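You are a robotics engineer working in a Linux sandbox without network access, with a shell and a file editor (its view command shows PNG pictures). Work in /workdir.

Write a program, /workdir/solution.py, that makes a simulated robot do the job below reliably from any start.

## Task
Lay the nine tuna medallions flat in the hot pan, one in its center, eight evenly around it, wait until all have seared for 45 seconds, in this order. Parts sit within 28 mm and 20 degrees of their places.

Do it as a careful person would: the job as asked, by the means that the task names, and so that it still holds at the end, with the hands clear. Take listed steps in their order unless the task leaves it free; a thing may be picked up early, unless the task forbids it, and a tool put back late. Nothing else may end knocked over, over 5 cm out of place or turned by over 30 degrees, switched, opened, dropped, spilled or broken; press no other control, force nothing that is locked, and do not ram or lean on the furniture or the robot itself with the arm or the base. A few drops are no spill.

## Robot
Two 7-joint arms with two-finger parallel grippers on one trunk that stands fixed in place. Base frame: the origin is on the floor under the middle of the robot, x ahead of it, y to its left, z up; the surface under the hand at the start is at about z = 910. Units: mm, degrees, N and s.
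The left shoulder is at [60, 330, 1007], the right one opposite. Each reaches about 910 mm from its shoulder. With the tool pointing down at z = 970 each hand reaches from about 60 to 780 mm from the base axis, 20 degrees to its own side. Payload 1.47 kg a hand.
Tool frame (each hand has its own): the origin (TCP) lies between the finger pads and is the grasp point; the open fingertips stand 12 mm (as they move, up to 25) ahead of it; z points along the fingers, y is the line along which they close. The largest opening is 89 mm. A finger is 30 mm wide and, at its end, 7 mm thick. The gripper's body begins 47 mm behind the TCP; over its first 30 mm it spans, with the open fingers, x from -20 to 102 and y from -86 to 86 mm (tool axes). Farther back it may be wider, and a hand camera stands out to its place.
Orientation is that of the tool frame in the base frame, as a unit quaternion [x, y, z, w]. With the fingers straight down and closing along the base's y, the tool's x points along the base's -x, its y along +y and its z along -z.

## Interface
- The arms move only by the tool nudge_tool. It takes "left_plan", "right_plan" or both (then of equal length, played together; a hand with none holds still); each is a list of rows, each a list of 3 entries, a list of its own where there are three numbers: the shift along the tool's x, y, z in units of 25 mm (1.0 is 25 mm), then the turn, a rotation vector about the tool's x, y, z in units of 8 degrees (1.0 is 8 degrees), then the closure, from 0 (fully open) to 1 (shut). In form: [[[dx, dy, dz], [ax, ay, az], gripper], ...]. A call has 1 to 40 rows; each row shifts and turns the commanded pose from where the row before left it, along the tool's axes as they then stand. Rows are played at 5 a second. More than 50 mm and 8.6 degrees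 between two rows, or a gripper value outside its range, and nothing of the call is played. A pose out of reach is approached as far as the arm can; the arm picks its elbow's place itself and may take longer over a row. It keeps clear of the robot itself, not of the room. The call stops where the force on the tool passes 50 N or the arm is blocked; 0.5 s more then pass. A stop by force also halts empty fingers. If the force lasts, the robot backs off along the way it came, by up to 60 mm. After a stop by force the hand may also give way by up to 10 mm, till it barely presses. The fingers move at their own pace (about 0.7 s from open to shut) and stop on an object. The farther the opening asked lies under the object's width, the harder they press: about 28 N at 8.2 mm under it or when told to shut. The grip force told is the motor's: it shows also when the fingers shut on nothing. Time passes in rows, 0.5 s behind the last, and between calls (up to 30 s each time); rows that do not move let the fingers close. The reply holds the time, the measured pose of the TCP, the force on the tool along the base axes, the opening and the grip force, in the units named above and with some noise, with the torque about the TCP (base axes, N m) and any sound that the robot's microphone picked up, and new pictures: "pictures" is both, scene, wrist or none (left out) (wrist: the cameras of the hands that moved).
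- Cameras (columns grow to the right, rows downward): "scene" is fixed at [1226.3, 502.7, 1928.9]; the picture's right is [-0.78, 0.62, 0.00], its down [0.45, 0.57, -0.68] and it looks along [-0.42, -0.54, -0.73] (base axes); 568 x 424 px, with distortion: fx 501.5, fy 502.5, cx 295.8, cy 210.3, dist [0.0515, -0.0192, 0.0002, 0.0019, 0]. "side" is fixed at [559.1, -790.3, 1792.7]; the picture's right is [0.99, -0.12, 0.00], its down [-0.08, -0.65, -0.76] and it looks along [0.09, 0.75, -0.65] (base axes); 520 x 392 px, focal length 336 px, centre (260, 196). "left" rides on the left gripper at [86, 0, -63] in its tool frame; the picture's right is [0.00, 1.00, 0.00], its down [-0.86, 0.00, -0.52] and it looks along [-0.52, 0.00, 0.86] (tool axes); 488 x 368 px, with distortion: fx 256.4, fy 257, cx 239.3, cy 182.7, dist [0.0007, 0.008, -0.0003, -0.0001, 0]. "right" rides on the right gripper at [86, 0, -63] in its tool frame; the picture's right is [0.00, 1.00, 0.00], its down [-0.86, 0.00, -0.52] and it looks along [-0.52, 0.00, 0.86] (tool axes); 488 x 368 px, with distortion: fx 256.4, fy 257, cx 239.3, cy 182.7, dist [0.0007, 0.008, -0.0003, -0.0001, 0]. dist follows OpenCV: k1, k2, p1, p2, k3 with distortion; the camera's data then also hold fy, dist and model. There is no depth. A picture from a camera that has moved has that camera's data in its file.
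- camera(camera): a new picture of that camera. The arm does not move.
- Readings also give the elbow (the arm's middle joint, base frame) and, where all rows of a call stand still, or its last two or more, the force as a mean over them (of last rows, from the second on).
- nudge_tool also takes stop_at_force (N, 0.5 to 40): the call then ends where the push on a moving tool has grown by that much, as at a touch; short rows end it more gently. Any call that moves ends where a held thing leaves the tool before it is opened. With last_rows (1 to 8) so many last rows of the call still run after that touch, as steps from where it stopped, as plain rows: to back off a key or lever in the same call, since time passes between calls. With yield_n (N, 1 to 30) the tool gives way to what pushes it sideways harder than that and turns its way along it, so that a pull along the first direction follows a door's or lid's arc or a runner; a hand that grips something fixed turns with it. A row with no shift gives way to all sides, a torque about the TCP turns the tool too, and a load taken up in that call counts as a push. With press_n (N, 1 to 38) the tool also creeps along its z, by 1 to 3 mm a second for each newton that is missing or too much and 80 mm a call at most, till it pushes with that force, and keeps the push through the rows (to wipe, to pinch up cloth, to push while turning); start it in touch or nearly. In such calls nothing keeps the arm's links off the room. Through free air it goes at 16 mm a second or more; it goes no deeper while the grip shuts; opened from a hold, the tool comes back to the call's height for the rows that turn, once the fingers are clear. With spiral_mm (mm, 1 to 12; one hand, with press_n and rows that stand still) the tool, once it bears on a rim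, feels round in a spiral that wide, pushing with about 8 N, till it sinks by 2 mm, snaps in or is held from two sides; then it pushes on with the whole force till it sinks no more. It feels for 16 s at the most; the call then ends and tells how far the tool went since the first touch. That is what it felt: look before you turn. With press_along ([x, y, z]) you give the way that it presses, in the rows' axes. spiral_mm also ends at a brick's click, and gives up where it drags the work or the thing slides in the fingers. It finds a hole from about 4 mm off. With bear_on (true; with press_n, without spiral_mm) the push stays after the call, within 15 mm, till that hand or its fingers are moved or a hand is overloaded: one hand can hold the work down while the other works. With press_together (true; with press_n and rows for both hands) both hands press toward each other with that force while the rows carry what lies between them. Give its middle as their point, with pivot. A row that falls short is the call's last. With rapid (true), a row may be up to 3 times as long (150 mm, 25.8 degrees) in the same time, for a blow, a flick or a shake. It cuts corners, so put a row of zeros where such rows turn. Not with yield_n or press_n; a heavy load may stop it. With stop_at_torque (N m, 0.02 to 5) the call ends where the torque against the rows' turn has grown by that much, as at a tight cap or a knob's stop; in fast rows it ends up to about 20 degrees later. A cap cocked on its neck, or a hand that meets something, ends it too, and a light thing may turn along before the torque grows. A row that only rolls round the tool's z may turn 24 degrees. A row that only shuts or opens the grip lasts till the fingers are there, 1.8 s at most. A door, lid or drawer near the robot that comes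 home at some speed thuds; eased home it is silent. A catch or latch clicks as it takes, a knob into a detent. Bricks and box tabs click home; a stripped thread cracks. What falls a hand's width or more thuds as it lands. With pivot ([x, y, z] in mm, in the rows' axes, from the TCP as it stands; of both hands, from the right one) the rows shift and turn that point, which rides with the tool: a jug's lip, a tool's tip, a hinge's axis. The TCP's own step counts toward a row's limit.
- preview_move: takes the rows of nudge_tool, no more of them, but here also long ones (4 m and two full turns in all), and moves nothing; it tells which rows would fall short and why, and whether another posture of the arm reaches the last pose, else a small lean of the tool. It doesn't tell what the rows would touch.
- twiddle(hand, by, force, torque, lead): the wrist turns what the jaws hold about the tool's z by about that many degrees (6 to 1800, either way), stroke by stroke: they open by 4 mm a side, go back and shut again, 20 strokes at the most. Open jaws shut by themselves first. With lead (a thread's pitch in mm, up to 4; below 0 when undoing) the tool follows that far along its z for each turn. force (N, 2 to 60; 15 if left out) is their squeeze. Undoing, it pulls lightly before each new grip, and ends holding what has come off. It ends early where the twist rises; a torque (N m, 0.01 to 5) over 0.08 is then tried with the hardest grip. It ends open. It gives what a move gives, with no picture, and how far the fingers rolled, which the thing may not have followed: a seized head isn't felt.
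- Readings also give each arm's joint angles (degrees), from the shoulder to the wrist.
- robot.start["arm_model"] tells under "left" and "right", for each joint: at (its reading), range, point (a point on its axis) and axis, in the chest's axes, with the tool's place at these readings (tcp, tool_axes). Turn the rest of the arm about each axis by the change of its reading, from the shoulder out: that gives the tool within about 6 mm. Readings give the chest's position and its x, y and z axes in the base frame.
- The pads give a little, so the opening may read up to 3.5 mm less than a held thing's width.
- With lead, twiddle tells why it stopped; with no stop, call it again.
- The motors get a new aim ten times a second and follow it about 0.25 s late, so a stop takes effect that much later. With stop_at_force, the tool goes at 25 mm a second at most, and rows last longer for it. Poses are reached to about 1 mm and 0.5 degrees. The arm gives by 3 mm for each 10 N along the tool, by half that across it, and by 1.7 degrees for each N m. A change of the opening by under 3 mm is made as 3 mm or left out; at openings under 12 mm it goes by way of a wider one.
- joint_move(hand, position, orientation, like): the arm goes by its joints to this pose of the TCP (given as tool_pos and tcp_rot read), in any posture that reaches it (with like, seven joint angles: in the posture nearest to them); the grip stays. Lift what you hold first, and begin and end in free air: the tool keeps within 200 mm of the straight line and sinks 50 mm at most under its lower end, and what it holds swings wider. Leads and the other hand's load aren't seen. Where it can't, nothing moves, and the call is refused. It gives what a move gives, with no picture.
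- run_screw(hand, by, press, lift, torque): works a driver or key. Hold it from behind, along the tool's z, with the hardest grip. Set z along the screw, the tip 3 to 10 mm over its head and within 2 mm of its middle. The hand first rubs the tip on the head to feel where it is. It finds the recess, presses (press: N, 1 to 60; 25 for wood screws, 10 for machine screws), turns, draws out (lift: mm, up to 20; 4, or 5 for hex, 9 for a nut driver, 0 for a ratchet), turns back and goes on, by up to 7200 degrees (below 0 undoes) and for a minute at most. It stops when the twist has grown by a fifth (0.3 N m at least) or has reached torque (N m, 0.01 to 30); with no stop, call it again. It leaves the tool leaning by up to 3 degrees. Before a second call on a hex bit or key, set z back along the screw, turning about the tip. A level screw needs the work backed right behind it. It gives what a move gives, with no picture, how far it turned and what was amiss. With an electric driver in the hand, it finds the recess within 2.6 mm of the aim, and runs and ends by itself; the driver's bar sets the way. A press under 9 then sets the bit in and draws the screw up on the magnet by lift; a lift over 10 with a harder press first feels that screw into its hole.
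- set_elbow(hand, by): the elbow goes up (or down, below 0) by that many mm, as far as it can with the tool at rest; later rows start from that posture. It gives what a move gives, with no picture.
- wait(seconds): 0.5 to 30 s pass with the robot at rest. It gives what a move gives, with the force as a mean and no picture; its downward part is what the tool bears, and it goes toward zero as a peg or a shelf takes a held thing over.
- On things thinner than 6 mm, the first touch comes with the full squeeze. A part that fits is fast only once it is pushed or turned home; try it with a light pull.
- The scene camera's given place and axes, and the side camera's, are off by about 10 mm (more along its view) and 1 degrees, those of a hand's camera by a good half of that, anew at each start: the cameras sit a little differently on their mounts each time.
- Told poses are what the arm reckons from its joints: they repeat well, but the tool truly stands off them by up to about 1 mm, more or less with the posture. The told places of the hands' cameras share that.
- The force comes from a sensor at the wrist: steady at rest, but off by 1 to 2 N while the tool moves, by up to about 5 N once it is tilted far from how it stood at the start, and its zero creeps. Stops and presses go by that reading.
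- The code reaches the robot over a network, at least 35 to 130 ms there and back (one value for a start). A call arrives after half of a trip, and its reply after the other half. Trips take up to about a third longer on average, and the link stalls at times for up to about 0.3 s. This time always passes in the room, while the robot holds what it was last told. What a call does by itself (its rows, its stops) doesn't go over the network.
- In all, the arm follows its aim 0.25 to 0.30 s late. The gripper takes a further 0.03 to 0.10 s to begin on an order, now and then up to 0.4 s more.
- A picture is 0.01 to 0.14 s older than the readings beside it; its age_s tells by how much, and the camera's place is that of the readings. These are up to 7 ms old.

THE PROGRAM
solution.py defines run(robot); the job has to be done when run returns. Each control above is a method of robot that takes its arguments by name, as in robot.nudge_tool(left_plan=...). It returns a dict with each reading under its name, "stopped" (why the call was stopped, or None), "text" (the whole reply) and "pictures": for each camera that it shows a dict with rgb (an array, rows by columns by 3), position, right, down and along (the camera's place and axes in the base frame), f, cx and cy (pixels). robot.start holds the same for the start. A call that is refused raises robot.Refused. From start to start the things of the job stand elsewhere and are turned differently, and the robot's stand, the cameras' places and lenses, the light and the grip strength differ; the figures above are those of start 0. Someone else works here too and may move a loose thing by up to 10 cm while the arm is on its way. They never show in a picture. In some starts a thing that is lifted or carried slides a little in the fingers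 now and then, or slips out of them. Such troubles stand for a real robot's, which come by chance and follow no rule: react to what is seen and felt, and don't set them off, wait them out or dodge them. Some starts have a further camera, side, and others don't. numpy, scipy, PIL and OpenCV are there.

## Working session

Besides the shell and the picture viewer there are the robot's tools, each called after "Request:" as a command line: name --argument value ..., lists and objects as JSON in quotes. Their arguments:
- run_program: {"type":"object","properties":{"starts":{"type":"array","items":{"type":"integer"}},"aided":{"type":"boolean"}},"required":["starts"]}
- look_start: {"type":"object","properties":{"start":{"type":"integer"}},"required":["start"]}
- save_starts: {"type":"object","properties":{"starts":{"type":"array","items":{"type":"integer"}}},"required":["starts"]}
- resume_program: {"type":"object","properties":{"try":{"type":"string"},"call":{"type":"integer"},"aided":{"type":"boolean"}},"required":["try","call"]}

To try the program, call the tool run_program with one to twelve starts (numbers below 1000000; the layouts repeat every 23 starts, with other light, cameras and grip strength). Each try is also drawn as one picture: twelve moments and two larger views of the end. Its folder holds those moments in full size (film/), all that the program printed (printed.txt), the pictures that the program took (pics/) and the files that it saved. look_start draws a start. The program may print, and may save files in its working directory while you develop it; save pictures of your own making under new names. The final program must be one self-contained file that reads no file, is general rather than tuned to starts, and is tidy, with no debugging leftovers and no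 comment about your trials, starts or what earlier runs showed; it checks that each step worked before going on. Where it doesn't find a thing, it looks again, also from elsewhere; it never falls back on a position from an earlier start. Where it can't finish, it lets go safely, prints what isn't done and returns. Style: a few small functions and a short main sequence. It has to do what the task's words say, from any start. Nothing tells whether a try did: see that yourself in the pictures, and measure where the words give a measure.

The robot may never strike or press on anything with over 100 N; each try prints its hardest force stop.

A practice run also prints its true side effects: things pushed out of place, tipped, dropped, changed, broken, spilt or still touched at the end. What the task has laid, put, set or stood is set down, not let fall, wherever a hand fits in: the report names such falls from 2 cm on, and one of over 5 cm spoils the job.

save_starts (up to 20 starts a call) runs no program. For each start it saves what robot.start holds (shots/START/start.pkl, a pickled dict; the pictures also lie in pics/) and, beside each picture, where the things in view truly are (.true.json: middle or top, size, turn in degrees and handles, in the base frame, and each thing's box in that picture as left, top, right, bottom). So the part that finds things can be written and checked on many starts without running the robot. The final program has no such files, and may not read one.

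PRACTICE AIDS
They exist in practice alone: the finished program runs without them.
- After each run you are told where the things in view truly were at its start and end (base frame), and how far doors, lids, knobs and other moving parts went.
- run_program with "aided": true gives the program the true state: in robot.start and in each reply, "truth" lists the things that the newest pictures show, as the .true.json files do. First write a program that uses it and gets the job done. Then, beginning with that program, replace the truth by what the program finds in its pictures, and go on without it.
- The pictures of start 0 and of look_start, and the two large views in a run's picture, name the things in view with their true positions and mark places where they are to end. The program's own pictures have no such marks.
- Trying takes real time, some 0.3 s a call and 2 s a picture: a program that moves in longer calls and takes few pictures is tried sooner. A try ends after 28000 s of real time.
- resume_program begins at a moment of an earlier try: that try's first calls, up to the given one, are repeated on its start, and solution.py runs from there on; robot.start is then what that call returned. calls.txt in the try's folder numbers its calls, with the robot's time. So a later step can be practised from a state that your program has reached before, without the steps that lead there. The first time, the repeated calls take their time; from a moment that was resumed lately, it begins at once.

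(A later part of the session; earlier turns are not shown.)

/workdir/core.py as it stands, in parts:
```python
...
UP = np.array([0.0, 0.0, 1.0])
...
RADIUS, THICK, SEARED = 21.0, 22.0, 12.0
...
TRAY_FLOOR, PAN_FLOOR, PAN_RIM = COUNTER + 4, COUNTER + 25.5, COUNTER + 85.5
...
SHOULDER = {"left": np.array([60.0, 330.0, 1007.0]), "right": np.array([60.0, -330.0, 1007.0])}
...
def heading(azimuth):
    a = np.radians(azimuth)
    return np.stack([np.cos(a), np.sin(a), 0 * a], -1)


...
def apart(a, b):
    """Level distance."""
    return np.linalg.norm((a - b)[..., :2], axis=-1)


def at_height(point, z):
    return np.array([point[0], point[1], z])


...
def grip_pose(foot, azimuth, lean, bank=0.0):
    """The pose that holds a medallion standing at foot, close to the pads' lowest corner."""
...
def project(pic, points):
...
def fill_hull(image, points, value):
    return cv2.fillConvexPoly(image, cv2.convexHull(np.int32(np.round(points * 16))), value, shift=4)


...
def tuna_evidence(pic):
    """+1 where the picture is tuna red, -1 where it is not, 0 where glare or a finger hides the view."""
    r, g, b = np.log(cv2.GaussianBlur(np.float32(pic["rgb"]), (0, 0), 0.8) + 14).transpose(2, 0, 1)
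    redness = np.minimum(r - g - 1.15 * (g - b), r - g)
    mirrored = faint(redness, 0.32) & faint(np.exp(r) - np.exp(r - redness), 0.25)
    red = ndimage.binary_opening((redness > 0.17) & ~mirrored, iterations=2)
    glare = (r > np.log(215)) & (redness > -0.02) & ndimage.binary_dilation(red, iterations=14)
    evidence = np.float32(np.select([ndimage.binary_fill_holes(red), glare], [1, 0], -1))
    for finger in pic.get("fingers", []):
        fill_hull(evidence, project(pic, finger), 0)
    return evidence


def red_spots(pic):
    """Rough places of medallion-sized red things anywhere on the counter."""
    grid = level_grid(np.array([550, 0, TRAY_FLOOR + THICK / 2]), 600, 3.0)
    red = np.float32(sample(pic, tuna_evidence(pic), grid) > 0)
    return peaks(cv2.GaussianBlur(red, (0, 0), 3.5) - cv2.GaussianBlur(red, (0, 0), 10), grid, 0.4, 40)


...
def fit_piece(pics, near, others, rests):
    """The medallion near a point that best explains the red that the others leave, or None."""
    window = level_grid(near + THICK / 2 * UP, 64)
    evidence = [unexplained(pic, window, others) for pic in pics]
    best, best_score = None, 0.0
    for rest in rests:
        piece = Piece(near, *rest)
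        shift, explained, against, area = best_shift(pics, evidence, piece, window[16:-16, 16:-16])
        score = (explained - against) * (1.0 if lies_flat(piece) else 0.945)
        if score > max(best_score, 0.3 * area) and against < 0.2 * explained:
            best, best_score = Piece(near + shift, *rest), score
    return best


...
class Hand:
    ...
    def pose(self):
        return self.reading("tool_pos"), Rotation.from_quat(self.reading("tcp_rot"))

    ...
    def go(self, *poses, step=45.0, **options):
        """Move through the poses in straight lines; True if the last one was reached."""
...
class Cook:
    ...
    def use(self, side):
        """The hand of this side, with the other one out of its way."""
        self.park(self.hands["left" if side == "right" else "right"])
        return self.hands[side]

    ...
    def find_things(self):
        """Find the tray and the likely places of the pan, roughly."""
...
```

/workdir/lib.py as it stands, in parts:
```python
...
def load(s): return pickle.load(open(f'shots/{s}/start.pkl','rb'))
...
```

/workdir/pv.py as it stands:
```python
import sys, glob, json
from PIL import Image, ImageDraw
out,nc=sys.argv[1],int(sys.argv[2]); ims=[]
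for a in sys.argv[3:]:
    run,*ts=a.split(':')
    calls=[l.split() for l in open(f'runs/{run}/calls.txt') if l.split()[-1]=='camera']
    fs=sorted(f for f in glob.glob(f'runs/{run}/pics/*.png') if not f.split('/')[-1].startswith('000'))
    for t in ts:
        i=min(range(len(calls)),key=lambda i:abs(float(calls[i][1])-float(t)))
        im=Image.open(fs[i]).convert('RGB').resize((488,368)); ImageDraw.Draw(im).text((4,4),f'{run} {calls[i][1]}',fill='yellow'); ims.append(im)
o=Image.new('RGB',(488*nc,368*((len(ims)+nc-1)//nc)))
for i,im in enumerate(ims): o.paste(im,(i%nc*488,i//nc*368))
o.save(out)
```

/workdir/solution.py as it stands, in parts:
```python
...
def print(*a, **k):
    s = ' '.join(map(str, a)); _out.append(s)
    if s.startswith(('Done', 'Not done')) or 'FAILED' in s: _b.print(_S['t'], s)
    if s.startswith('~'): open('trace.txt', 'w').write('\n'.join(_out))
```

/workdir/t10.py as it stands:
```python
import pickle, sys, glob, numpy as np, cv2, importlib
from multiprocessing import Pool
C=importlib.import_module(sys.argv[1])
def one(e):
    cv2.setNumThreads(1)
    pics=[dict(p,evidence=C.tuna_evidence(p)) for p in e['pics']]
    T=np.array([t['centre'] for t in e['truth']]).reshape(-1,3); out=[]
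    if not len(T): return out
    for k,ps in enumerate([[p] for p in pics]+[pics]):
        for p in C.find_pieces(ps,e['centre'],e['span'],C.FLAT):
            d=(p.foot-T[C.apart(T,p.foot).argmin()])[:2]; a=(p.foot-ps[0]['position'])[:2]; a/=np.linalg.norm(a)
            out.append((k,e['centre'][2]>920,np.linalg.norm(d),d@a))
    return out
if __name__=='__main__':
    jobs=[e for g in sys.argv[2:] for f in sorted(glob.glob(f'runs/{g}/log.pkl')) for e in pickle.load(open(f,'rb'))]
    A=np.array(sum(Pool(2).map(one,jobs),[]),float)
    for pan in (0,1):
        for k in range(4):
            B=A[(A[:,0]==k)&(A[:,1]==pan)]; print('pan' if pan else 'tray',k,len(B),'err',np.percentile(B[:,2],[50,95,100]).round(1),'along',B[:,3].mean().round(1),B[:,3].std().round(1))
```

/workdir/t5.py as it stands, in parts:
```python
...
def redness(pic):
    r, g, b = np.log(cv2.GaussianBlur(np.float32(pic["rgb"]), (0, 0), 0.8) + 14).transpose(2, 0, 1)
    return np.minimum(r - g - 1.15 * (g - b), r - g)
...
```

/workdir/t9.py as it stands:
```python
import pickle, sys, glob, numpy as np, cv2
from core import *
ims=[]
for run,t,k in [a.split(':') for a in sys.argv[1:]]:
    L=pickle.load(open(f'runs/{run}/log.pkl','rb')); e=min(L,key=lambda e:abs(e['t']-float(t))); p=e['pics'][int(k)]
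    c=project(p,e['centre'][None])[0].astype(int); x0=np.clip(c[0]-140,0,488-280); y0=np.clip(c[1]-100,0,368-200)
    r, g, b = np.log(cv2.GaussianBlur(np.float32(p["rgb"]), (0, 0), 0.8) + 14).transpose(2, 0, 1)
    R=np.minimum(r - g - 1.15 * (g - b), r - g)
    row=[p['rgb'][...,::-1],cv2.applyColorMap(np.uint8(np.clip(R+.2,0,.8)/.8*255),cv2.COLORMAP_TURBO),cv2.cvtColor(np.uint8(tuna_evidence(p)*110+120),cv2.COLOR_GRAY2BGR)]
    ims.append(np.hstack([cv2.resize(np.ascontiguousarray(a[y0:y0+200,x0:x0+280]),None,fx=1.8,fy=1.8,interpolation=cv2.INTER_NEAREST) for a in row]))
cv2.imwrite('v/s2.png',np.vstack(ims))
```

View /workdir/v/s2.png

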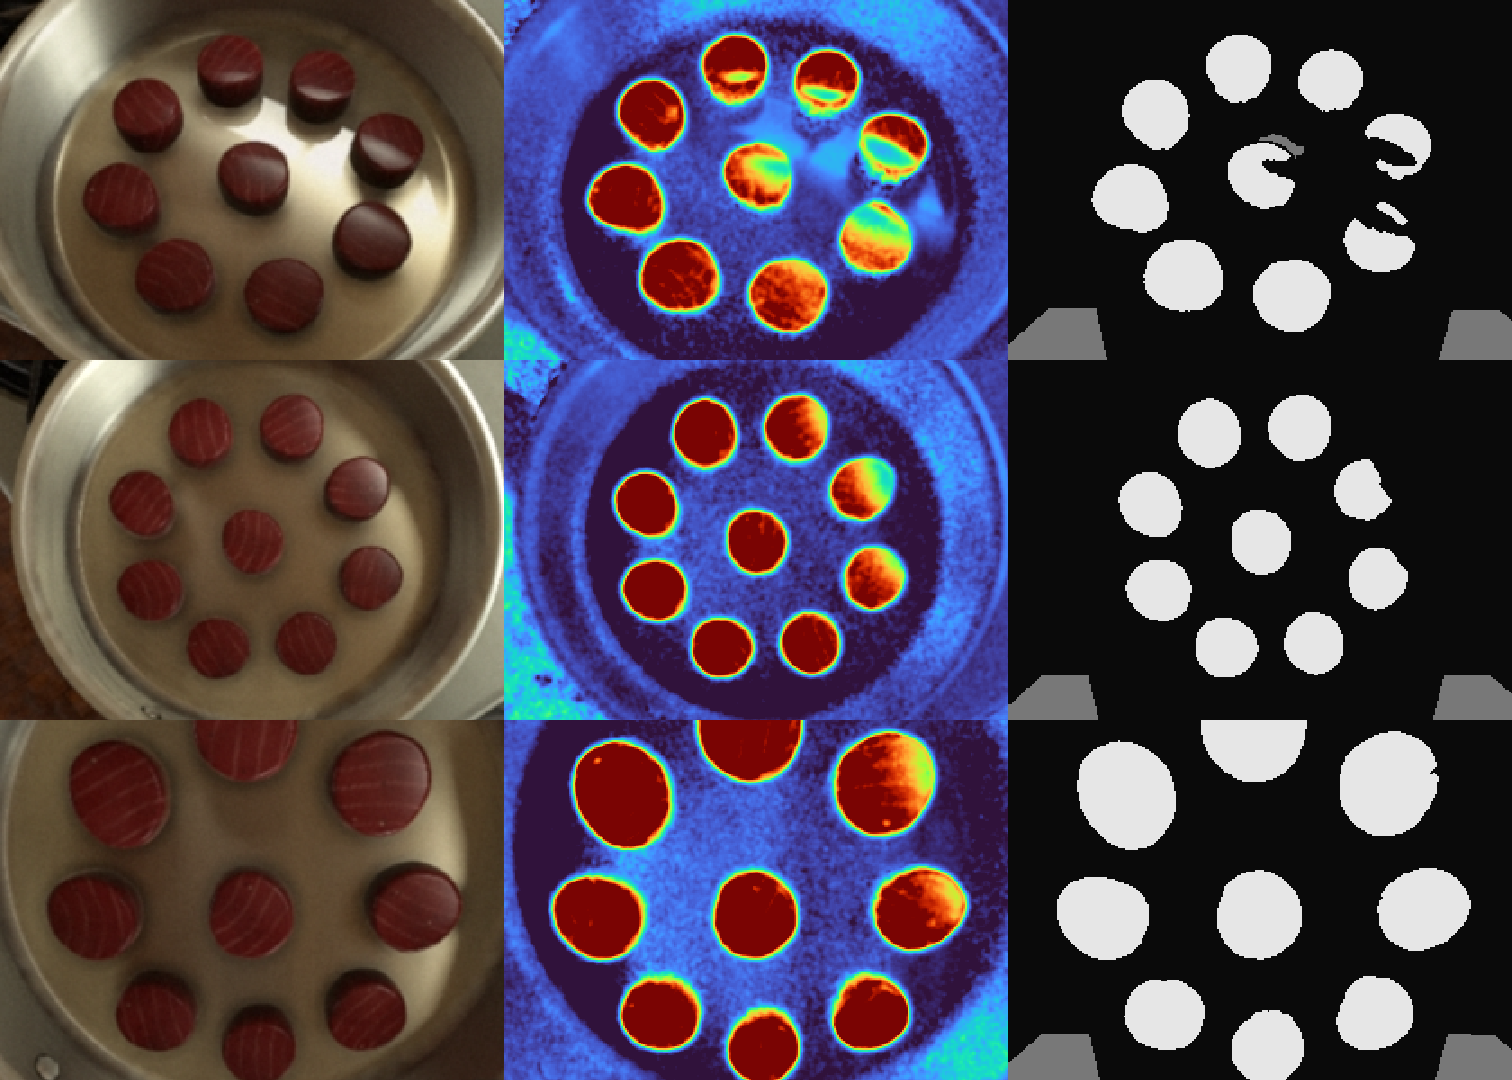

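```bash
cd /workdir; python - <<'X'
s=open('core.py').read()
a=s.index('    glare = (r >'); b=s.index('    evidence = np.float32(np.select')
s=s[:a]+'''    around = ndimage.binary_dilation(red, iterations=20) & ~red
    ground = np.median(redness[around]) if around.any() else 0.0
    glare = around & ((redness > max(ground + 0.07, 0.01)) | ((r > np.log(235)) & (redness > -0.02)))
'''+s[b:]
open('core.py','w').write(s)
X
python t9.py 017_start19:387:0 017_start19:387:1 014_start11:23:1 014_start16:26:1; python t7.py 1 '017*' '014*'; python t10.py core '017*'
```

```text
110 sets 821 flat: cover [0.96 0.98 1.   1.   1.  ] odd/flat [0.947 0.96  0.98  0.996 1.007] err [1.4 3.6 6.3]
tray 0 225 err [ 1.8  4.7 92.7] along -0.2 8.5
tray 1 223 err [1.8 3.6 5.2] along -0.8 1.5
tray 2 219 err [1.8 3.7 5.2] along -0.4 1.4
tray 3 223 err [1.6 3.7 5.6] along -0.5 1.6
pan 0 235 err [1.4 4.6 6.3] along -0.0 2.0
pan 1 236 err [1.  3.2 5.4] along -0.4 1.3
pan 2 236 err [1.4 4.1 5.4] along -0.3 1.5
pan 3 236 err [1.  3.7 5.4] along -0.2 1.4
```

View /workdir/v/s2.png

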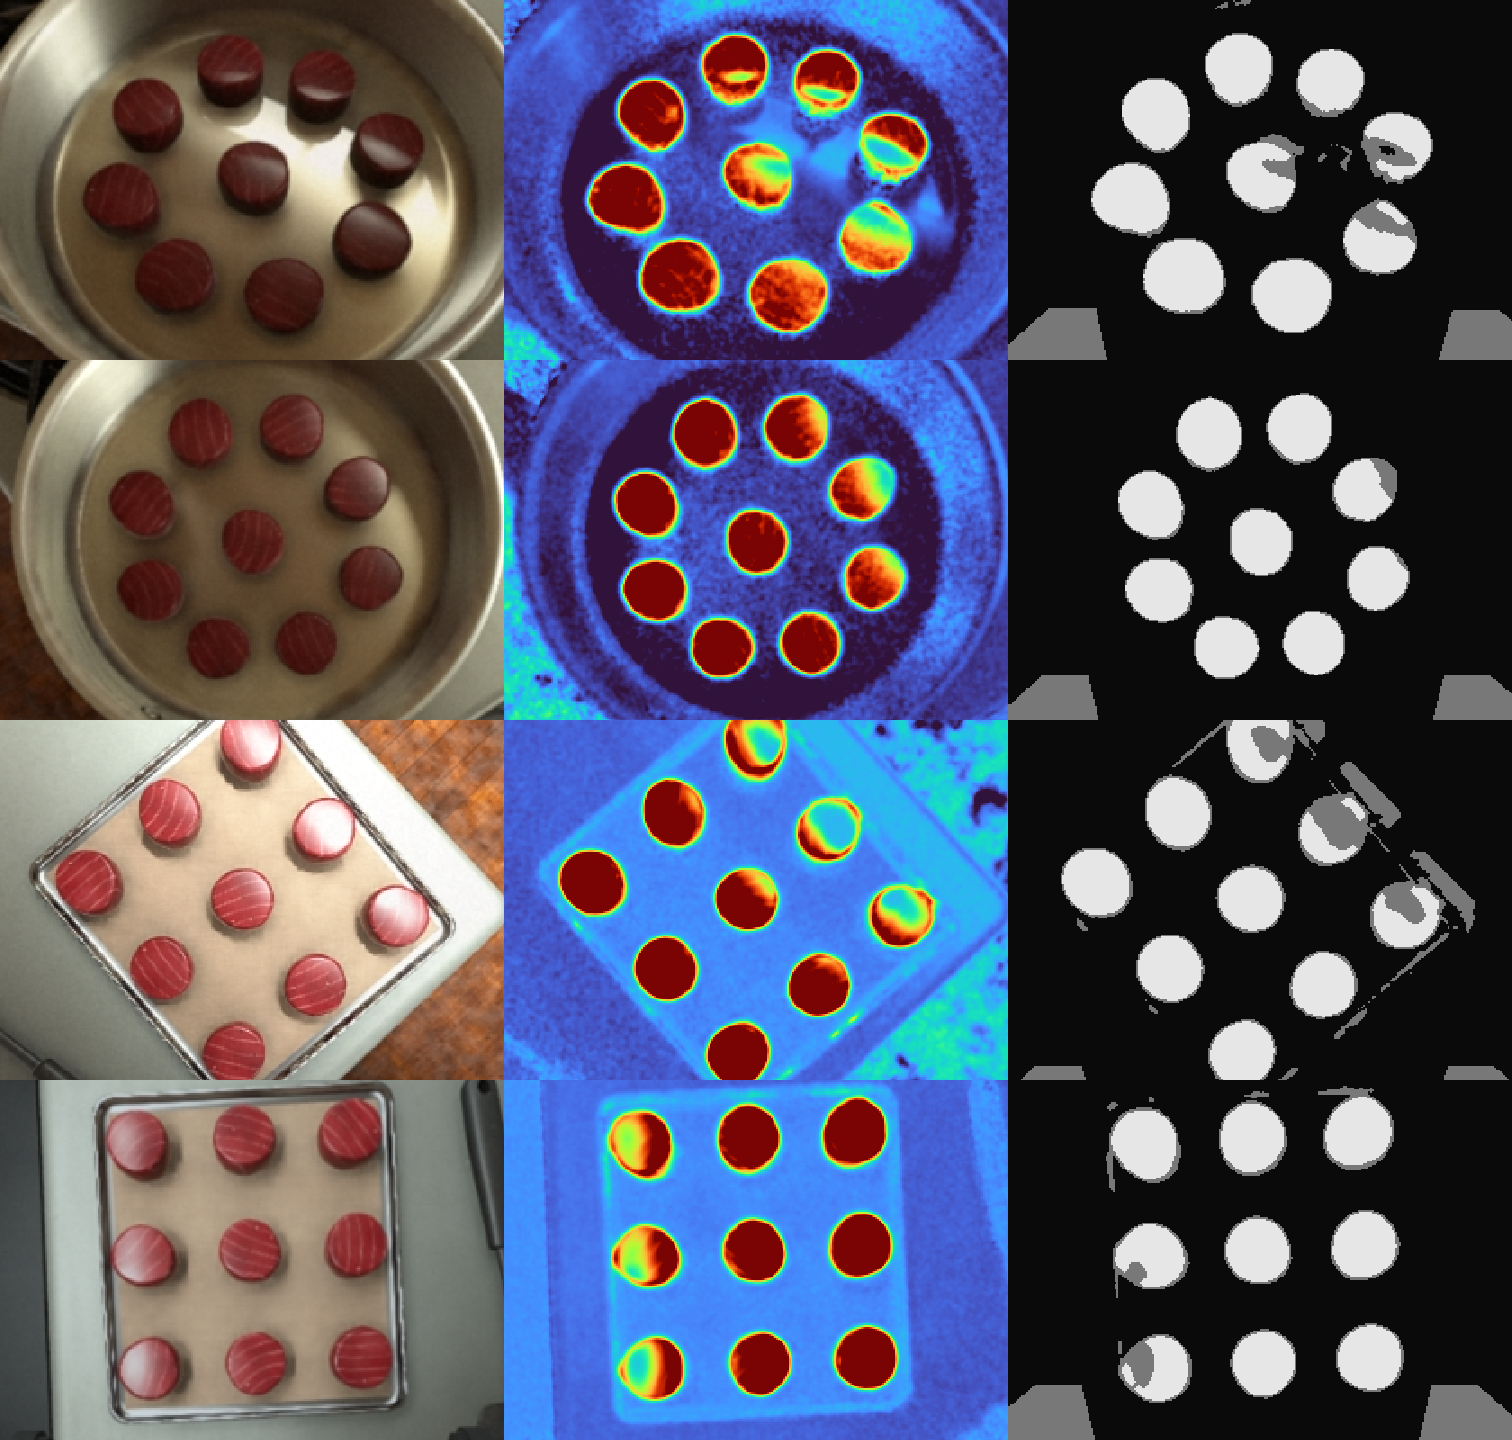

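```bash
cd /workdir; cat > t11.py <<'X'
import pickle, sys, glob, numpy as np, cv2
from core import *
from multiprocessing import Pool
def one(a):
    name,e=a; cv2.setNumThreads(1); out=[]
    T=np.array([t['centre'] for t in e['truth']]).reshape(-1,3)
    for k,p in enumerate(e['pics']):
        r, g, b = np.log(cv2.GaussianBlur(np.float32(p["rgb"]), (0, 0), 0.8) + 14).transpose(2, 0, 1)
        R=np.minimum(r - g - 1.15 * (g - b), r - g)
        lab,n=ndimage.label(tuna_evidence(p)>0)
        true=np.zeros(R.shape,np.float32)
        for t in T:
            c=RADIUS*heading(np.arange(0,360,15)); fill_hull(true,project(p,t+np.vstack([c+11*UP,c-11*UP])),1)
        for i in range(1,n+1):
            m=lab==i
            if m.sum()>150:
                y,x=ndimage.center_of_mass(m)
                out.append((name,e['t'],k,int(m.sum()),round(float(true[m].mean()),2),round(float(np.percentile(R[m],90)),2),round(float(np.median((g-b)[m])),2),round(float(np.median((r-g)[m])),2),int(x),int(y)))
    return out
if __name__=='__main__':
    jobs=[(f.split('/')[1],e) for g in sys.argv[1:] for f in sorted(glob.glob(f'runs/{g}/log.pkl')) for e in pickle.load(open(f,'rb'))]
    A=sum(Pool(2).map(one,jobs),[]); pickle.dump(A,open('v/comp.pkl','wb'))
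    t=np.array([a[5:8] for a in A if a[4]>0.5]); print(len(t),np.percentile(t,[0,1,5,50,95,99,100],axis=0).T)
    F=[a for a in A if a[4]<0.1]; print(len(F))
    import matplotlib; matplotlib.use('Agg'); import matplotlib.pyplot as plt
    f=np.array([a[5:8] for a in F]); plt.figure(figsize=(8,6)); plt.plot(t[:,0],t[:,1]/t[:,2],'r.',ms=2); plt.plot(f[:,0],f[:,1]/f[:,2],'b.',ms=3); plt.grid(); plt.savefig('v/s2.png')
X
python t11.py '017*' '014*' '013*'; python - <<'X'
import pickle,collections
A=pickle.load(open('/workdir/v/comp.pkl','rb'))
F=[a for a in A if a[4]<0.1 and a[5]<0.42]
print(collections.Counter(a[0] for a in F))
for a in sorted(F,key=lambda a:-a[3])[:14]: print(a)
X
```

```text
2711 [[ 0.36  0.5   0.62  0.91  1.11  1.15  1.18]
 [-0.1  -0.08 -0.05  0.01  0.16  0.18  0.21]
 [ 0.32  0.38  0.45  0.82  0.95  0.98  1.02]]
207
Counter({'017_start19': 38, '017_start34': 13, '017_start14': 11, '017_start10': 9, '017_start9': 9, '014_start11': 6, '014_start2': 4, '013_start0': 4, '017_start18': 3, '017_start20': 3, '014_start3': 2, '017_start12': 1, '014_start6': 1})
('017_start34', 26.0, 0, 3295, 0.0, 0.31, 0.18, 0.46, 415, 68)
('017_start34', 26.0, 1, 3268, 0.0, 0.33, 0.19, 0.47, 463, 36)
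('017_start19', 313.8, 2, 3011, 0.0, 0.29, 0.23, 0.5, 32, 237)
('017_start19', 454.0, 2, 2896, 0.0, 0.3, 0.21, 0.49, 34, 238)
('017_start19', 519.5, 2, 2825, 0.0, 0.31, 0.22, 0.49, 33, 241)
('017_start34', 258.5, 2, 2467, 0.0, 0.29, 0.14, 0.4, 405, 105)
('017_start19', 558.7, 2, 2398, 0.0, 0.3, 0.22, 0.5, 32, 242)
('017_start19', 387.0, 2, 2322, 0.0, 0.3, 0.22, 0.49, 33, 240)
('013_start0', 288.8, 0, 2271, 0.0, 0.26, 0.25, 0.5, 406, 32)
('017_start9', 285.2, 0, 2258, 0.0, 0.35, 0.14, 0.39, 119, 142)
('017_start19', 492.3, 2, 2247, 0.0, 0.3, 0.24, 0.51, 32, 244)
('017_start19', 473.5, 2, 2210, 0.0, 0.31, 0.22, 0.5, 33, 243)
('017_start14', 267.9, 2, 2191, 0.0, 0.34, 0.09, 0.37, 236, 305)
('017_start19', 281.9, 2, 1980, 0.0, 0.3, 0.23, 0.5, 33, 247)Traceback (most recent call last):
  File "/workdir/t11.py", line 25, in <module>
    import matplotlib; matplotlib.use('Agg'); import matplotlib.pyplot as plt
    ^^^^^^^^^^^^^^^^^
ModuleNotFoundError: No module named 'matplotlib'
```

```bash
cd /workdir; python - <<'X'
s=open('core.py').read()
s=s.replace('''    red = ndimage.binary_opening((redness > 0.17) & ~mirrored, iterations=2)
''','''    reddish = ndimage.binary_opening((redness > 0.17) & ~mirrored, iterations=2)
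    red = ndimage.binary_propagation(ndimage.binary_erosion(reddish & (redness > 0.38)), mask=reddish)
''').replace('else 0.945)','else 0.96)')
open('core.py','w').write(s)
X
python t10.py core '017*' '014*'; cat > t12.py <<'X'
import pickle,glob,json,sys,numpy as np,types
from core import *
for d in sorted(glob.glob('shots/*'),key=lambda d:int(d[6:])):
    st=pickle.load(open(d+'/start.pkl','rb')); T=[]
    for f in glob.glob(d+'/pics/*.true.json'):
        t=json.load(open(f)); T+=t if isinstance(t,list) else t['things']
    M=np.unique([t['centre'] for t in T if t['name']=='tuna medallion'],axis=0); P=[t for t in T if t['name']=='saute pan'][0]
    pan=np.array(P['centre'])-98*heading(float(P['yaw']))
    c=Cook(types.SimpleNamespace(start=st))
    try: rims=c.find_things()
    except Exception as e: print(d,'FAIL',e); continue
    n={k[:2]:(sum(apart(M,s).min()<45 for s in S),len(S)) for k,p in st['pictures'].items() for S in [red_spots(p)]}
    e=apart(c.tray,M.mean(0)); r=[round(apart(r,pan)) for r in rims]
    if e>35 or r[0]>45 or len(r)>1 or sum(v[0] for v in n.values())<12: print(d,'tray',round(e),'pan',r,{k:f'{v[0]}/{v[1]}' for k,v in n.items()})
X
python t12.py
```

```text
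tray 0 457 err [1.9 4.3 8.4] along -0.8 1.8
tray 1 458 err [1.6 3.6 6.2] along -0.6 1.6
tray 2 450 err [1.8 3.8 5.2] along -0.2 1.4
tray 3 458 err [1.6 3.7 6.3] along -0.4 1.5
pan 0 362 err [ 2.   5.  10.4] along -0.1 2.1
pan 1 363 err [1.4 3.6 5.4] along -0.5 1.4
pan 2 363 err [1.4 4.1 5.4] along -0.6 1.6
pan 3 363 err [1.4 3.6 5.4] along -0.2 1.5
shots/0 tray 6 pan [8, 13, 572] {'sc': '9/13', 'ri': '9/14', 'le': '9/12', 'si': '9/10'}
shots/1 tray 13 pan [31, 21, 564] {'sc': '9/13', 'ri': '9/16', 'le': '9/13', 'si': '9/10'}
shots/2 tray 11 pan [8, 43] {'sc': '5/15', 'ri': '9/13', 'le': '9/12', 'si': '9/14'}
shots/3 tray 5 pan [7, 18, 591, 657] {'sc': '9/13', 'ri': '9/15', 'le': '9/13', 'si': '9/11'}
shots/4 tray 3 pan [12, 9, 538, 617] {'sc': '9/15', 'ri': '9/13', 'le': '9/13', 'si': '9/10'}
shots/5 tray 3 pan [11, 18, 584] {'sc': '9/13', 'ri': '9/14', 'le': '9/12', 'si': '9/9'}
shots/6 tray 1 pan [8, 13, 630] {'sc': '9/14', 'ri': '9/16', 'le': '9/13', 'si': '9/10'}
shots/7 tray 9 pan [38, 17, 635] {'sc': '9/10', 'ri': '9/14', 'le': '9/11', 'si': '9/12'}
shots/8 tray 2 pan [3, 16] {'sc': '9/13', 'ri': '9/14', 'le': '8/11', 'si': '9/12'}
shots/9 tray 6 pan [11, 15, 537] {'sc': '9/11', 'ri': '9/14', 'le': '9/13', 'si': '9/15'}
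shots/10 tray 11 pan [20, 38, 578] {'sc': '5/14', 'ri': '9/15', 'le': '9/11', 'si': '9/14'}
shots/11 tray 7 pan [9, 22] {'sc': '8/12', 'ri': '9/13', 'le': '8/8', 'si': '9/12'}
shots/12 tray 13 pan [15, 27, 606, 612] {'sc': '9/17', 'ri': '9/13', 'le': '9/12', 'si': '10/15'}
shots/13 tray 8 pan [6, 21, 106] {'sc': '10/14', 'ri': '9/13', 'le': '9/13', 'si': '10/15'}
shots/14 tray 13 pan [15, 33, 612] {'sc': '9/14', 'ri': '9/15', 'le': '9/13', 'si': '9/10'}
shots/15 tray 3 pan [10, 13, 623] {'sc': '9/13', 'ri': '9/13', 'le': '9/12', 'si': '9/9'}
shots/16 tray 6 pan [22, 27] {'sc': '9/13', 'ri': '9/14', 'le': '9/10', 'si': '9/12'}
shots/17 tray 2 pan [16, 36] {'sc': '9/15', 'ri': '9/15', 'le': '9/11', 'si': '9/11'}
shots/18 tray 4 pan [16, 21] {'sc': '9/12', 'ri': '9/15', 'le': '9/13', 'si': '9/14'}
shots/19 tray 3 pan [16, 34] {'sc': '9/9', 'ri': '9/12', 'le': '6/6', 'si': '9/12'}
shots/20 tray 6 pan [8, 42] {'sc': '9/13', 'ri': '9/15', 'le': '9/14', 'si': '9/13'}
shots/21 tray 9 pan [17, 33, 638, 656] {'sc': '3/14', 'ri': '9/14', 'le': '9/12', 'si': '7/16'}
shots/22 tray 5 pan [27, 15] {'sc': '7/16', 'ri': '9/13', 'le': '9/11', 'si': '9/11'}
shots/23 tray 12 pan [29, 9, 659] {'sc': '5/15', 'ri': '9/15', 'le': '9/11', 'si': '9/10'}
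shots/24 tray 5 pan [25, 12] {'sc': '6/16', 'ri': '9/14', 'le': '9/11', 'si': '9/12'}
shots/25 tray 8 pan [14, 13, 557] {'sc': '9/11', 'ri': '9/13', 'le': '9/12', 'si': '9/11'}
shots/26 tray 8 pan [12, 25] {'sc': '6/14', 'ri': '9/16', 'le': '9/12', 'si': '9/12'}
shots/27 tray 8 pan [18, 17] {'sc': '9/12', 'ri': '9/14', 'le': '9/11', 'si': '9/10'}
shots/28 tray 7 pan [11, 39, 657] {'sc': '9/13', 'ri': '9/13', 'le': '9/11', 'si': '9/12'}
shots/29 tray 14 pan [16, 7, 603] {'sc': '8/14', 'ri': '9/16', 'le': '9/12', 'si': '9/9'}
shots/30 tray 2 pan [31, 5, 549] {'sc': '9/10', 'ri': '9/14', 'le': '9/12', 'si': '9/10'}
shots/31 tray 15 pan [17, 5] {'sc': '9/11', 'ri': '9/14', 'le': '6/9', 'si': '9/11'}
shots/32 tray 5 pan [23, 3] {'sc': '9/12', 'ri': '9/14', 'le': '9/12', 'si': '9/10'}
shots/33 tray 22 pan [6, 23] {'sc': '7/16', 'ri': '9/13', 'le': '9/13', 'si': '9/9'}
shots/34 tray 9 pan [17, 18] {'sc': '9/9', 'ri': '6/6', 'le': '6/6', 'si': '8/12'}
shots/35 tray 4 pan [22, 17, 533] {'sc': '9/9', 'ri': '9/13', 'le': '9/11', 'si': '9/10'}
shots/36 tray 9 pan [15, 23] {'sc': '9/11', 'ri': '9/13', 'le': '9/11', 'si': '9/13'}
shots/37 tray 5 pan [5, 5] {'sc': '9/10', 'ri': '9/15', 'le': '9/12', 'si': '9/13'}
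shots/38 tray 8 pan [4, 6, 599] {'sc': '9/13', 'ri': '9/13', 'le': '9/13', 'si': '9/12'}
shots/39 tray 3 pan [8, 9] {'sc': '9/15', 'ri': '9/13', 'le': '9/11', 'si': '9/12'}
```

```bash
cd /workdir; grep -nE ' (97\.9|100\.3|205\.2|207\.1|207\.9) ' runs/017_start18/calls.txt | cut -c1-200; cat runs/016_start4/printed.txt; cat runs/015_start4/printed.txt | head -20; python pv.py v/s2.png 2 017_start18:98:205.3:227.4:163
```

```text
54:54 97.9 s nudge_tool
56:56 100.3 s nudge_tool
124:124 205.2 s nudge_tool
126:126 207.1 s nudge_tool
127:127 207.9 s nudge_tool
39.5 40.7/4.6 40.7/4.8 | 40.7/3.3 40.7/3.5 | 40.7/4.7 40.7/4.9 | 40.7/4.0 40.7/4.1 | 40.7/4.9 40.7/4.7 | 40.7/2.8 40.7/4.1
39.25 40.7/4.8 40.7/4.8 | 47.2/0.2 40.5/2.7 | 40.0/10.1 40.5/4.8 | 40.0/3.3 40.5/3.9 | 40.5/3.1 40.5/3.3 | 40.5/3.2 40.5/3.1
38.7 40.0/4.2 40.0/4.0 | 40.0/4.7 40.0/4.9 | 40.0/4.1 40.0/4.0 | 40.0/4.9 40.0/5.4 | 40.0/3.9 40.0/3.5 | 40.0/5.2 40.0/5.3
38.3 39.6/7.8 39.6/5.9 | 39.6/6.7 39.6/6.9 | 39.6/5.3 39.6/6.1 | 39.6/6.4 39.6/6.2 | 39.6/6.6 39.6/6.9 | 39.6/10.0 39.6/5.7
37.5 39.6/8.1 39.6/8.1 | 39.2/9.1 39.2/8.5
36 38.8/14.6 38.8/12.0 | 39.2/10.7 39.2/11.1
0 36.8/24.6 36.8/23.7 | 36.0/25.7 36.0/26.0
direct 39.9 1.9s 38.4/20.4 40.7/1.7 | 1.1s 40.7/2.6 40.7/2.8 | 1.1s 40.7/2.5 40.7/2.9 | 1.1s 40.7/3.0 40.7/2.2 | 1.0s 40.7/2.8 40.7/2.2 | 1.0s 40.7/2.4 40.7/2.5 | 1.0s 40.7/2.6 40.7/2.7
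direct 39.0 1.2s 40.5/4.7 40.5/4.6 | 1.0s 40.5/3.8 40.5/3.6 | 1.1s 40.5/5.0 40.5/5.3 | 1.0s 40.5/4.0 40.5/3.3 | 1.9s 47.6/0.0 40.5/4.1 | 1.3s 40.0/5.0 40.0/5.0 | 1.1s 40.5/3.3 40.5/3.4
steps 39.9 1.7s 39.6/16.8 40.5/2.7 | 1.7s 39.6/14.8 40.7/4.3 | 1.7s 40.5/3.0 40.5/2.3 | 1.6s 38.8/23.7 40.5/4.3 | 1.6s 39.2/22.7 40.5/4.3 | 1.6s 39.2/23.6 40.7/1.7 | 1.6s 40.5/2.6 40.5/3.4
steps 39.0 1.6s 40.0/5.1 40.0/4.7 | 1.6s 40.0/4.9 40.0/5.2 | 1.6s 40.0/4.2 40.0/4.2 | 1.6s 40.0/4.5 40.0/5.1 | 1.6s 40.5/3.3 40.5/4.1 | 1.6s 40.0/5.0 40.0/5.0 | 1.6s 40.0/4.2 40.0/3.6
two calls 39.9 2.8s 40.7/1.2! 40.7/2.0 | 2.1s 40.7/1.6 40.7/2.1 | 2.1s 40.5/2.0 40.5/2.4 | 2.8s 42.0/0.0! 40.5/2.7 | 1.9s 39.2/23.3 40.7/1.7 | 2.1s 40.7/2.4 40.7/2.2 | 2.8s 41.6/0.1! 40.5/3.8
two calls 39.0 2.1s 40.0/5.0 40.0/4.8 | 2.1s 40.5/3.3 40.5/3.6 | 2.1s 40.5/3.1 40.5/3.4 | 2.1s 40.0/4.2 40.0/4.3 | 2.1s 40.5/3.7 40.5/3.8 | 2.1s 40.5/3.0 40.5/3.6 | 2.1s 40.0/4.7 40.0/4.4
```

View /workdir/v/s2.png

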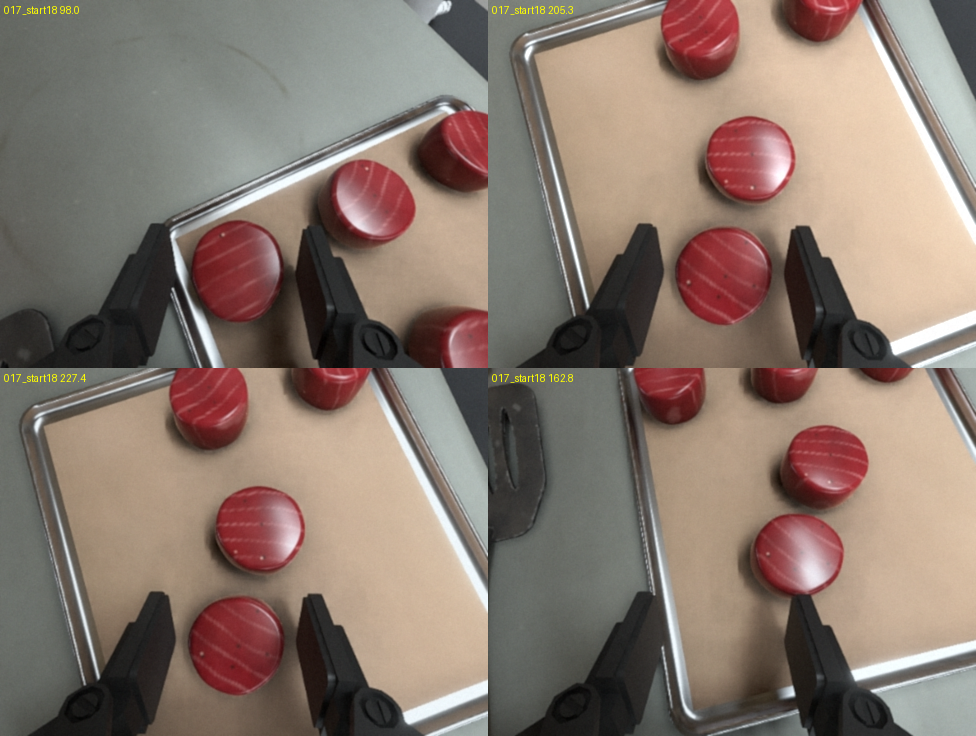

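```bash
cd /workdir; cat > exp.py <<'X'

def run(robot):
    side = min(SHOULDER, key=lambda s: robot.start[s + "_tool_pos"][2])
    def rows(ws): return robot.nudge_tool(**{side + "_plan": [[[0, 0, 0], [0, 0, 0], 1 - w / 89] for w in ws]})
    def f(r): return f"{r[side + '_gripper_force']}" + ('!' if r['stopped'] else '')
    out = {c: [] for c in (39.2, 38.9, 38.6, 38.3, 38.0)}
    for _ in range(16):
        for c in out:
            t = rows([56])['t']
            r = rows([c])
            out[c].append(f(r) + ('s' if r['t'] - t > 1.6 else '') + '/' + f(robot.wait(seconds=0.5)))
    for c in out: print(c, ' '.join(out[c]))
    rows([56])
X
cat core.py exp.py > solution.py
```

```text
(no output)
```

Request:
resume_program --try "017_start18" --call 124 --aided true

```text
start 18: the program ran to its end; ended at 478 s after 241 calls; force stops 0; side effects: none; picture: runs/018_start18/film.png
truly, at the start (base frame, mm): tuna medallion middle [461.0, -44.0, 925.0], turned 94.0 degrees; tuna medallion middle [455.0, 32.0, 925.0], turned 134.0 degrees; tuna medallion middle [450.0, 108.0, 925.0], turned 174.0 degrees; tuna medallion middle [389.0, -49.0, 925.0], turned -146.0 degrees; tuna medallion middle [384.0, 27.0, 925.0], turned -106.0 degrees; tuna medallion middle [378.0, 102.0, 925.0], turned -66.0 degrees; tuna medallion middle [317.0, -54.0, 925.0], turned -26.0 degrees; tuna medallion middle [312.0, 22.0, 925.0], turned 14.0 degrees; tuna medallion middle [306.0, 97.0, 925.0], turned 54.0 degrees; saute pan middle [942.0, 156.0, 993.0], turned 38.0 degrees; medallion tray middle [384.0, 27.0, 915.0], turned 94.0 degrees; turner middle [570.0, 100.0, 920.0], turned -84.0 degrees
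truly, at the end (base frame, mm): tuna medallion middle [854.0, 21.0, 947.0], turned 174.0 degrees; tuna medallion middle [925.0, 145.0, 947.0], turned -121.0 degrees; tuna medallion middle [408.0, 70.0, 925.0], turned 176.0 degrees; tuna medallion middle [389.0, -49.0, 925.0], turned -146.0 degrees; tuna medallion middle [384.0, 26.0, 925.0], turned -106.0 degrees; tuna medallion middle [940.0, 88.0, 947.0], turned 7.0 degrees; tuna medallion middle [317.0, -55.0, 925.0], turned -26.0 degrees; tuna medallion middle [912.0, 35.0, 947.0], turned 115.0 degrees; tuna medallion middle [861.0, 98.0, 947.0], turned 152.0 degrees; saute pan middle [942.0, 156.0, 993.0], turned 38.0 degrees; medallion tray middle [384.0, 26.0, 915.0], turned 94.0 degrees; turner middle [570.0, 100.0, 920.0], turned -84.0 degrees; timer dial middle [580.0, -474.0, 941.0], turned to 0.0 degrees (shut 0.0, open 240.0); timer start button middle [596.0, -529.0, 934.0], slid to -0.0 (shut 0.0, open 2.0); kitchen timer middle [580.0, -500.0, 921.0], turned 90.0 degrees; tongs middle [610.0, -215.0, 925.0], turned 94.0 degrees
truly, parts that move: timer dial turns from 0 (shut) to 240 (open) degrees: 0 at the start, 0 to 0 on the way, 0 at the end; timer start button slides from 0 (shut) to 2 (open) mm: -0 at the start, -0 to -0 on the way, -0 at the end; pilot igniter button slides from 0 (shut) to 5 (open) mm: -0 at the start, -0 to -0 on the way, -0 at the end
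39.2 3.0/3.6 4.4/4.7 2.1/6.6 4.8/4.8 3.1/2.8 3.0!s/3.3 3.5/3.5 3.2/2.8 3.1!s/2.4 2.7/2.4 2.8/2.7 5.0/4.6 2.7/3.0 2.4/2.4 18.0/4.5 19.7/5.0
38.9 4.5/4.7 3.6/4.0 4.0/4.0 3.5/3.6 4.8/4.8 4.2/4.6 4.9/4.6 4.5/4.0 4.0/3.8 4.2/4.5 0.3s/0.0 3.0!s/7.0 4.7/4.7 10.5/6.9 2.4/2.6 2.7/2.8
38.6 5.2/6.0 4.0!s/13.2 4.5/4.7 23.0s/4.0 5.3/4.8 5.1/5.5 0.7s/4.0 5.5/5.3 5.7!s/0.1 5.4/4.9 3.9/3.7 4.7/4.4 3.4/3.5 4.7/4.4 10.4/6.1 3.5!s/3.0
38.3 5.1s/5.8 4.5/4.3 5.9/6.7 10.1/6.3 6.4/4.4 6.2/5.6 4.9/5.0 7.2/5.7 5.3s/5.1 7.3/2.0 4.0s/4.9 3.5s/4.2 4.0!s/4.3 10.1/3.9 4.9/4.8 4.4s/4.2
38.0 6.8/6.7 6.7/7.0 6.5s/5.9 6.7/7.1 7.2/6.4 7.1/7.4 6.2/6.1 5.7s/5.4 6.4/6.5 5.9s/5.3 6.9/5.4 6.6/6.4 5.8s/5.8 3.5s/4.4 5.3s/4.6 5.2/5.3
```

```bash
cd /workdir; cat > exp.py <<'X'

def run(robot):
    side = min(SHOULDER, key=lambda s: robot.start[s + "_tool_pos"][2])
    hand = Hand(robot, side); hand.opening = 56
    def rows(ws): return robot.nudge_tool(**{side + "_plan": [[[0, 0, 0], [0, 0, 0], 1 - w / 89] for w in ws]})
    def f(r): return f"{r[side + '_gripper_force']}" + ('!' if r['stopped'] else '')
    def where():
        T = robot.camera(camera=side)['truth']
        return at_height(min((np.array(t['centre']) for t in T if t['name'] == 'tuna medallion'), key=lambda c: apart(c, hand.pose()[0])), TRAY_FLOOR)
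    az = -106.
    for lean in (40., 54.):
      for fwd, down in ((0, 0), (4, 0), (8, 0), (-4, 0), (0, 3), (5, 3)):
        foot = where()
        pos, rot = grip_pose(foot + fwd * heading(az) - down * UP, az, lean)
        hand.go((pos + 4 * UP, rot), (pos, rot), step=5)
        out = []
        for _ in range(10):
            t = rows([56])['t']
            r = rows([38.7])
            out.append(f(r) + ('s' if r['t'] - t > 1.6 else ''))
        rows([56])
        print(lean, fwd, down, ' '.join(out), 'drift', round((where() - foot) @ heading(az), 1))
X
cat core.py exp.py > solution.py
```

```text
(no output)
```

Request:
resume_program --try "017_start18" --call 124 --aided true

```text
start 18: the program ran to its end; ended at 488 s after 288 calls; force stops 0; side effects: none; picture: runs/019_start18/film.png
truly, at the start (base frame, mm): tuna medallion middle [461.0, -44.0, 925.0], turned 94.0 degrees; tuna medallion middle [455.0, 32.0, 925.0], turned 134.0 degrees; tuna medallion middle [450.0, 108.0, 925.0], turned 174.0 degrees; tuna medallion middle [389.0, -49.0, 925.0], turned -146.0 degrees; tuna medallion middle [384.0, 27.0, 925.0], turned -106.0 degrees; tuna medallion middle [378.0, 102.0, 925.0], turned -66.0 degrees; tuna medallion middle [317.0, -54.0, 925.0], turned -26.0 degrees; tuna medallion middle [312.0, 22.0, 925.0], turned 14.0 degrees; tuna medallion middle [306.0, 97.0, 925.0], turned 54.0 degrees; saute pan middle [942.0, 156.0, 993.0], turned 38.0 degrees; medallion tray middle [384.0, 27.0, 915.0], turned 94.0 degrees; turner middle [570.0, 100.0, 920.0], turned -84.0 degrees
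truly, at the end (base frame, mm): tuna medallion middle [854.0, 21.0, 947.0], turned 174.0 degrees; tuna medallion middle [925.0, 145.0, 947.0], turned -121.0 degrees; tuna medallion middle [408.0, 70.0, 925.0], turned 177.0 degrees; tuna medallion middle [389.0, -49.0, 925.0], turned -146.0 degrees; tuna medallion middle [384.0, 27.0, 925.0], turned -106.0 degrees; tuna medallion middle [940.0, 88.0, 947.0], turned 7.0 degrees; tuna medallion middle [317.0, -54.0, 925.0], turned -26.0 degrees; tuna medallion middle [912.0, 35.0, 947.0], turned 115.0 degrees; tuna medallion middle [861.0, 98.0, 947.0], turned 152.0 degrees; saute pan middle [942.0, 156.0, 993.0], turned 38.0 degrees; medallion tray middle [384.0, 27.0, 915.0], turned 94.0 degrees; turner middle [570.0, 100.0, 920.0], turned -84.0 degrees; timer dial middle [580.0, -474.0, 941.0], turned to 0.0 degrees (shut 0.0, open 240.0); timer start button middle [596.0, -529.0, 934.0], slid to -0.0 (shut 0.0, open 2.0); kitchen timer middle [580.0, -500.0, 921.0], turned 90.0 degrees; tongs middle [610.0, -215.0, 925.0], turned 94.0 degrees
truly, parts that move: timer dial turns from 0 (shut) to 240 (open) degrees: 0 at the start, 0 to 0 on the way, 0 at the end; timer start button slides from 0 (shut) to 2 (open) mm: -0 at the start, -0 to -0 on the way, -0 at the end
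40.0 0 0 4.8 5.1 3.9 5.1 3.9 4.6 4.9 4.1 22.8s 4.0 drift 1.2
40.0 4 0 5.0 3.6 4.9 3.9 4.6 3.9 4.4 3.8 4.5 3.3 drift 0.0
40.0 8 0 4.4 4.8 5.2 7.9 22.6 4.2 3.4 3.5 3.1 4.9 drift 0.3
40.0 -4 0 3.6 5.2 3.7 4.8 3.0 4.7 4.0 5.0 3.3 5.3 drift 1.2
40.0 0 3 3.8 5.0 3.7 4.7 5.0 3.5 4.4 4.0 5.2 3.5 drift -0.3
40.0 5 3 4.5 3.4 5.0 3.9 4.2 3.5 4.6 3.6 4.6 4.0 drift 0.3
54.0 0 0 5.2 3.7 4.8 3.6 4.6 3.0 5.0 4.1 4.8 4.0 drift 1.0
54.0 4 0 5.3 3.5 4.9 3.8 5.0 3.8 4.7 3.7 4.6 3.3 drift 0.0
54.0 8 0 4.0 3.6 3.3 5.3 3.1 2.9 4.6 3.6 2.9 4.2 drift 0.0
54.0 -4 0 4.1 4.6 3.5s 4.8 3.8 4.9 3.9 5.1 3.9 4.9 drift 1.0
54.0 0 3 3.4 4.2 4.0 5.0 4.0 5.5 4.1 5.2 3.5 5.1 drift 0.0
54.0 5 3 3.2 3.3!s 4.3 3.4 4.8 3.2 4.8 4.3 5.3 3.8 drift -0.3
```

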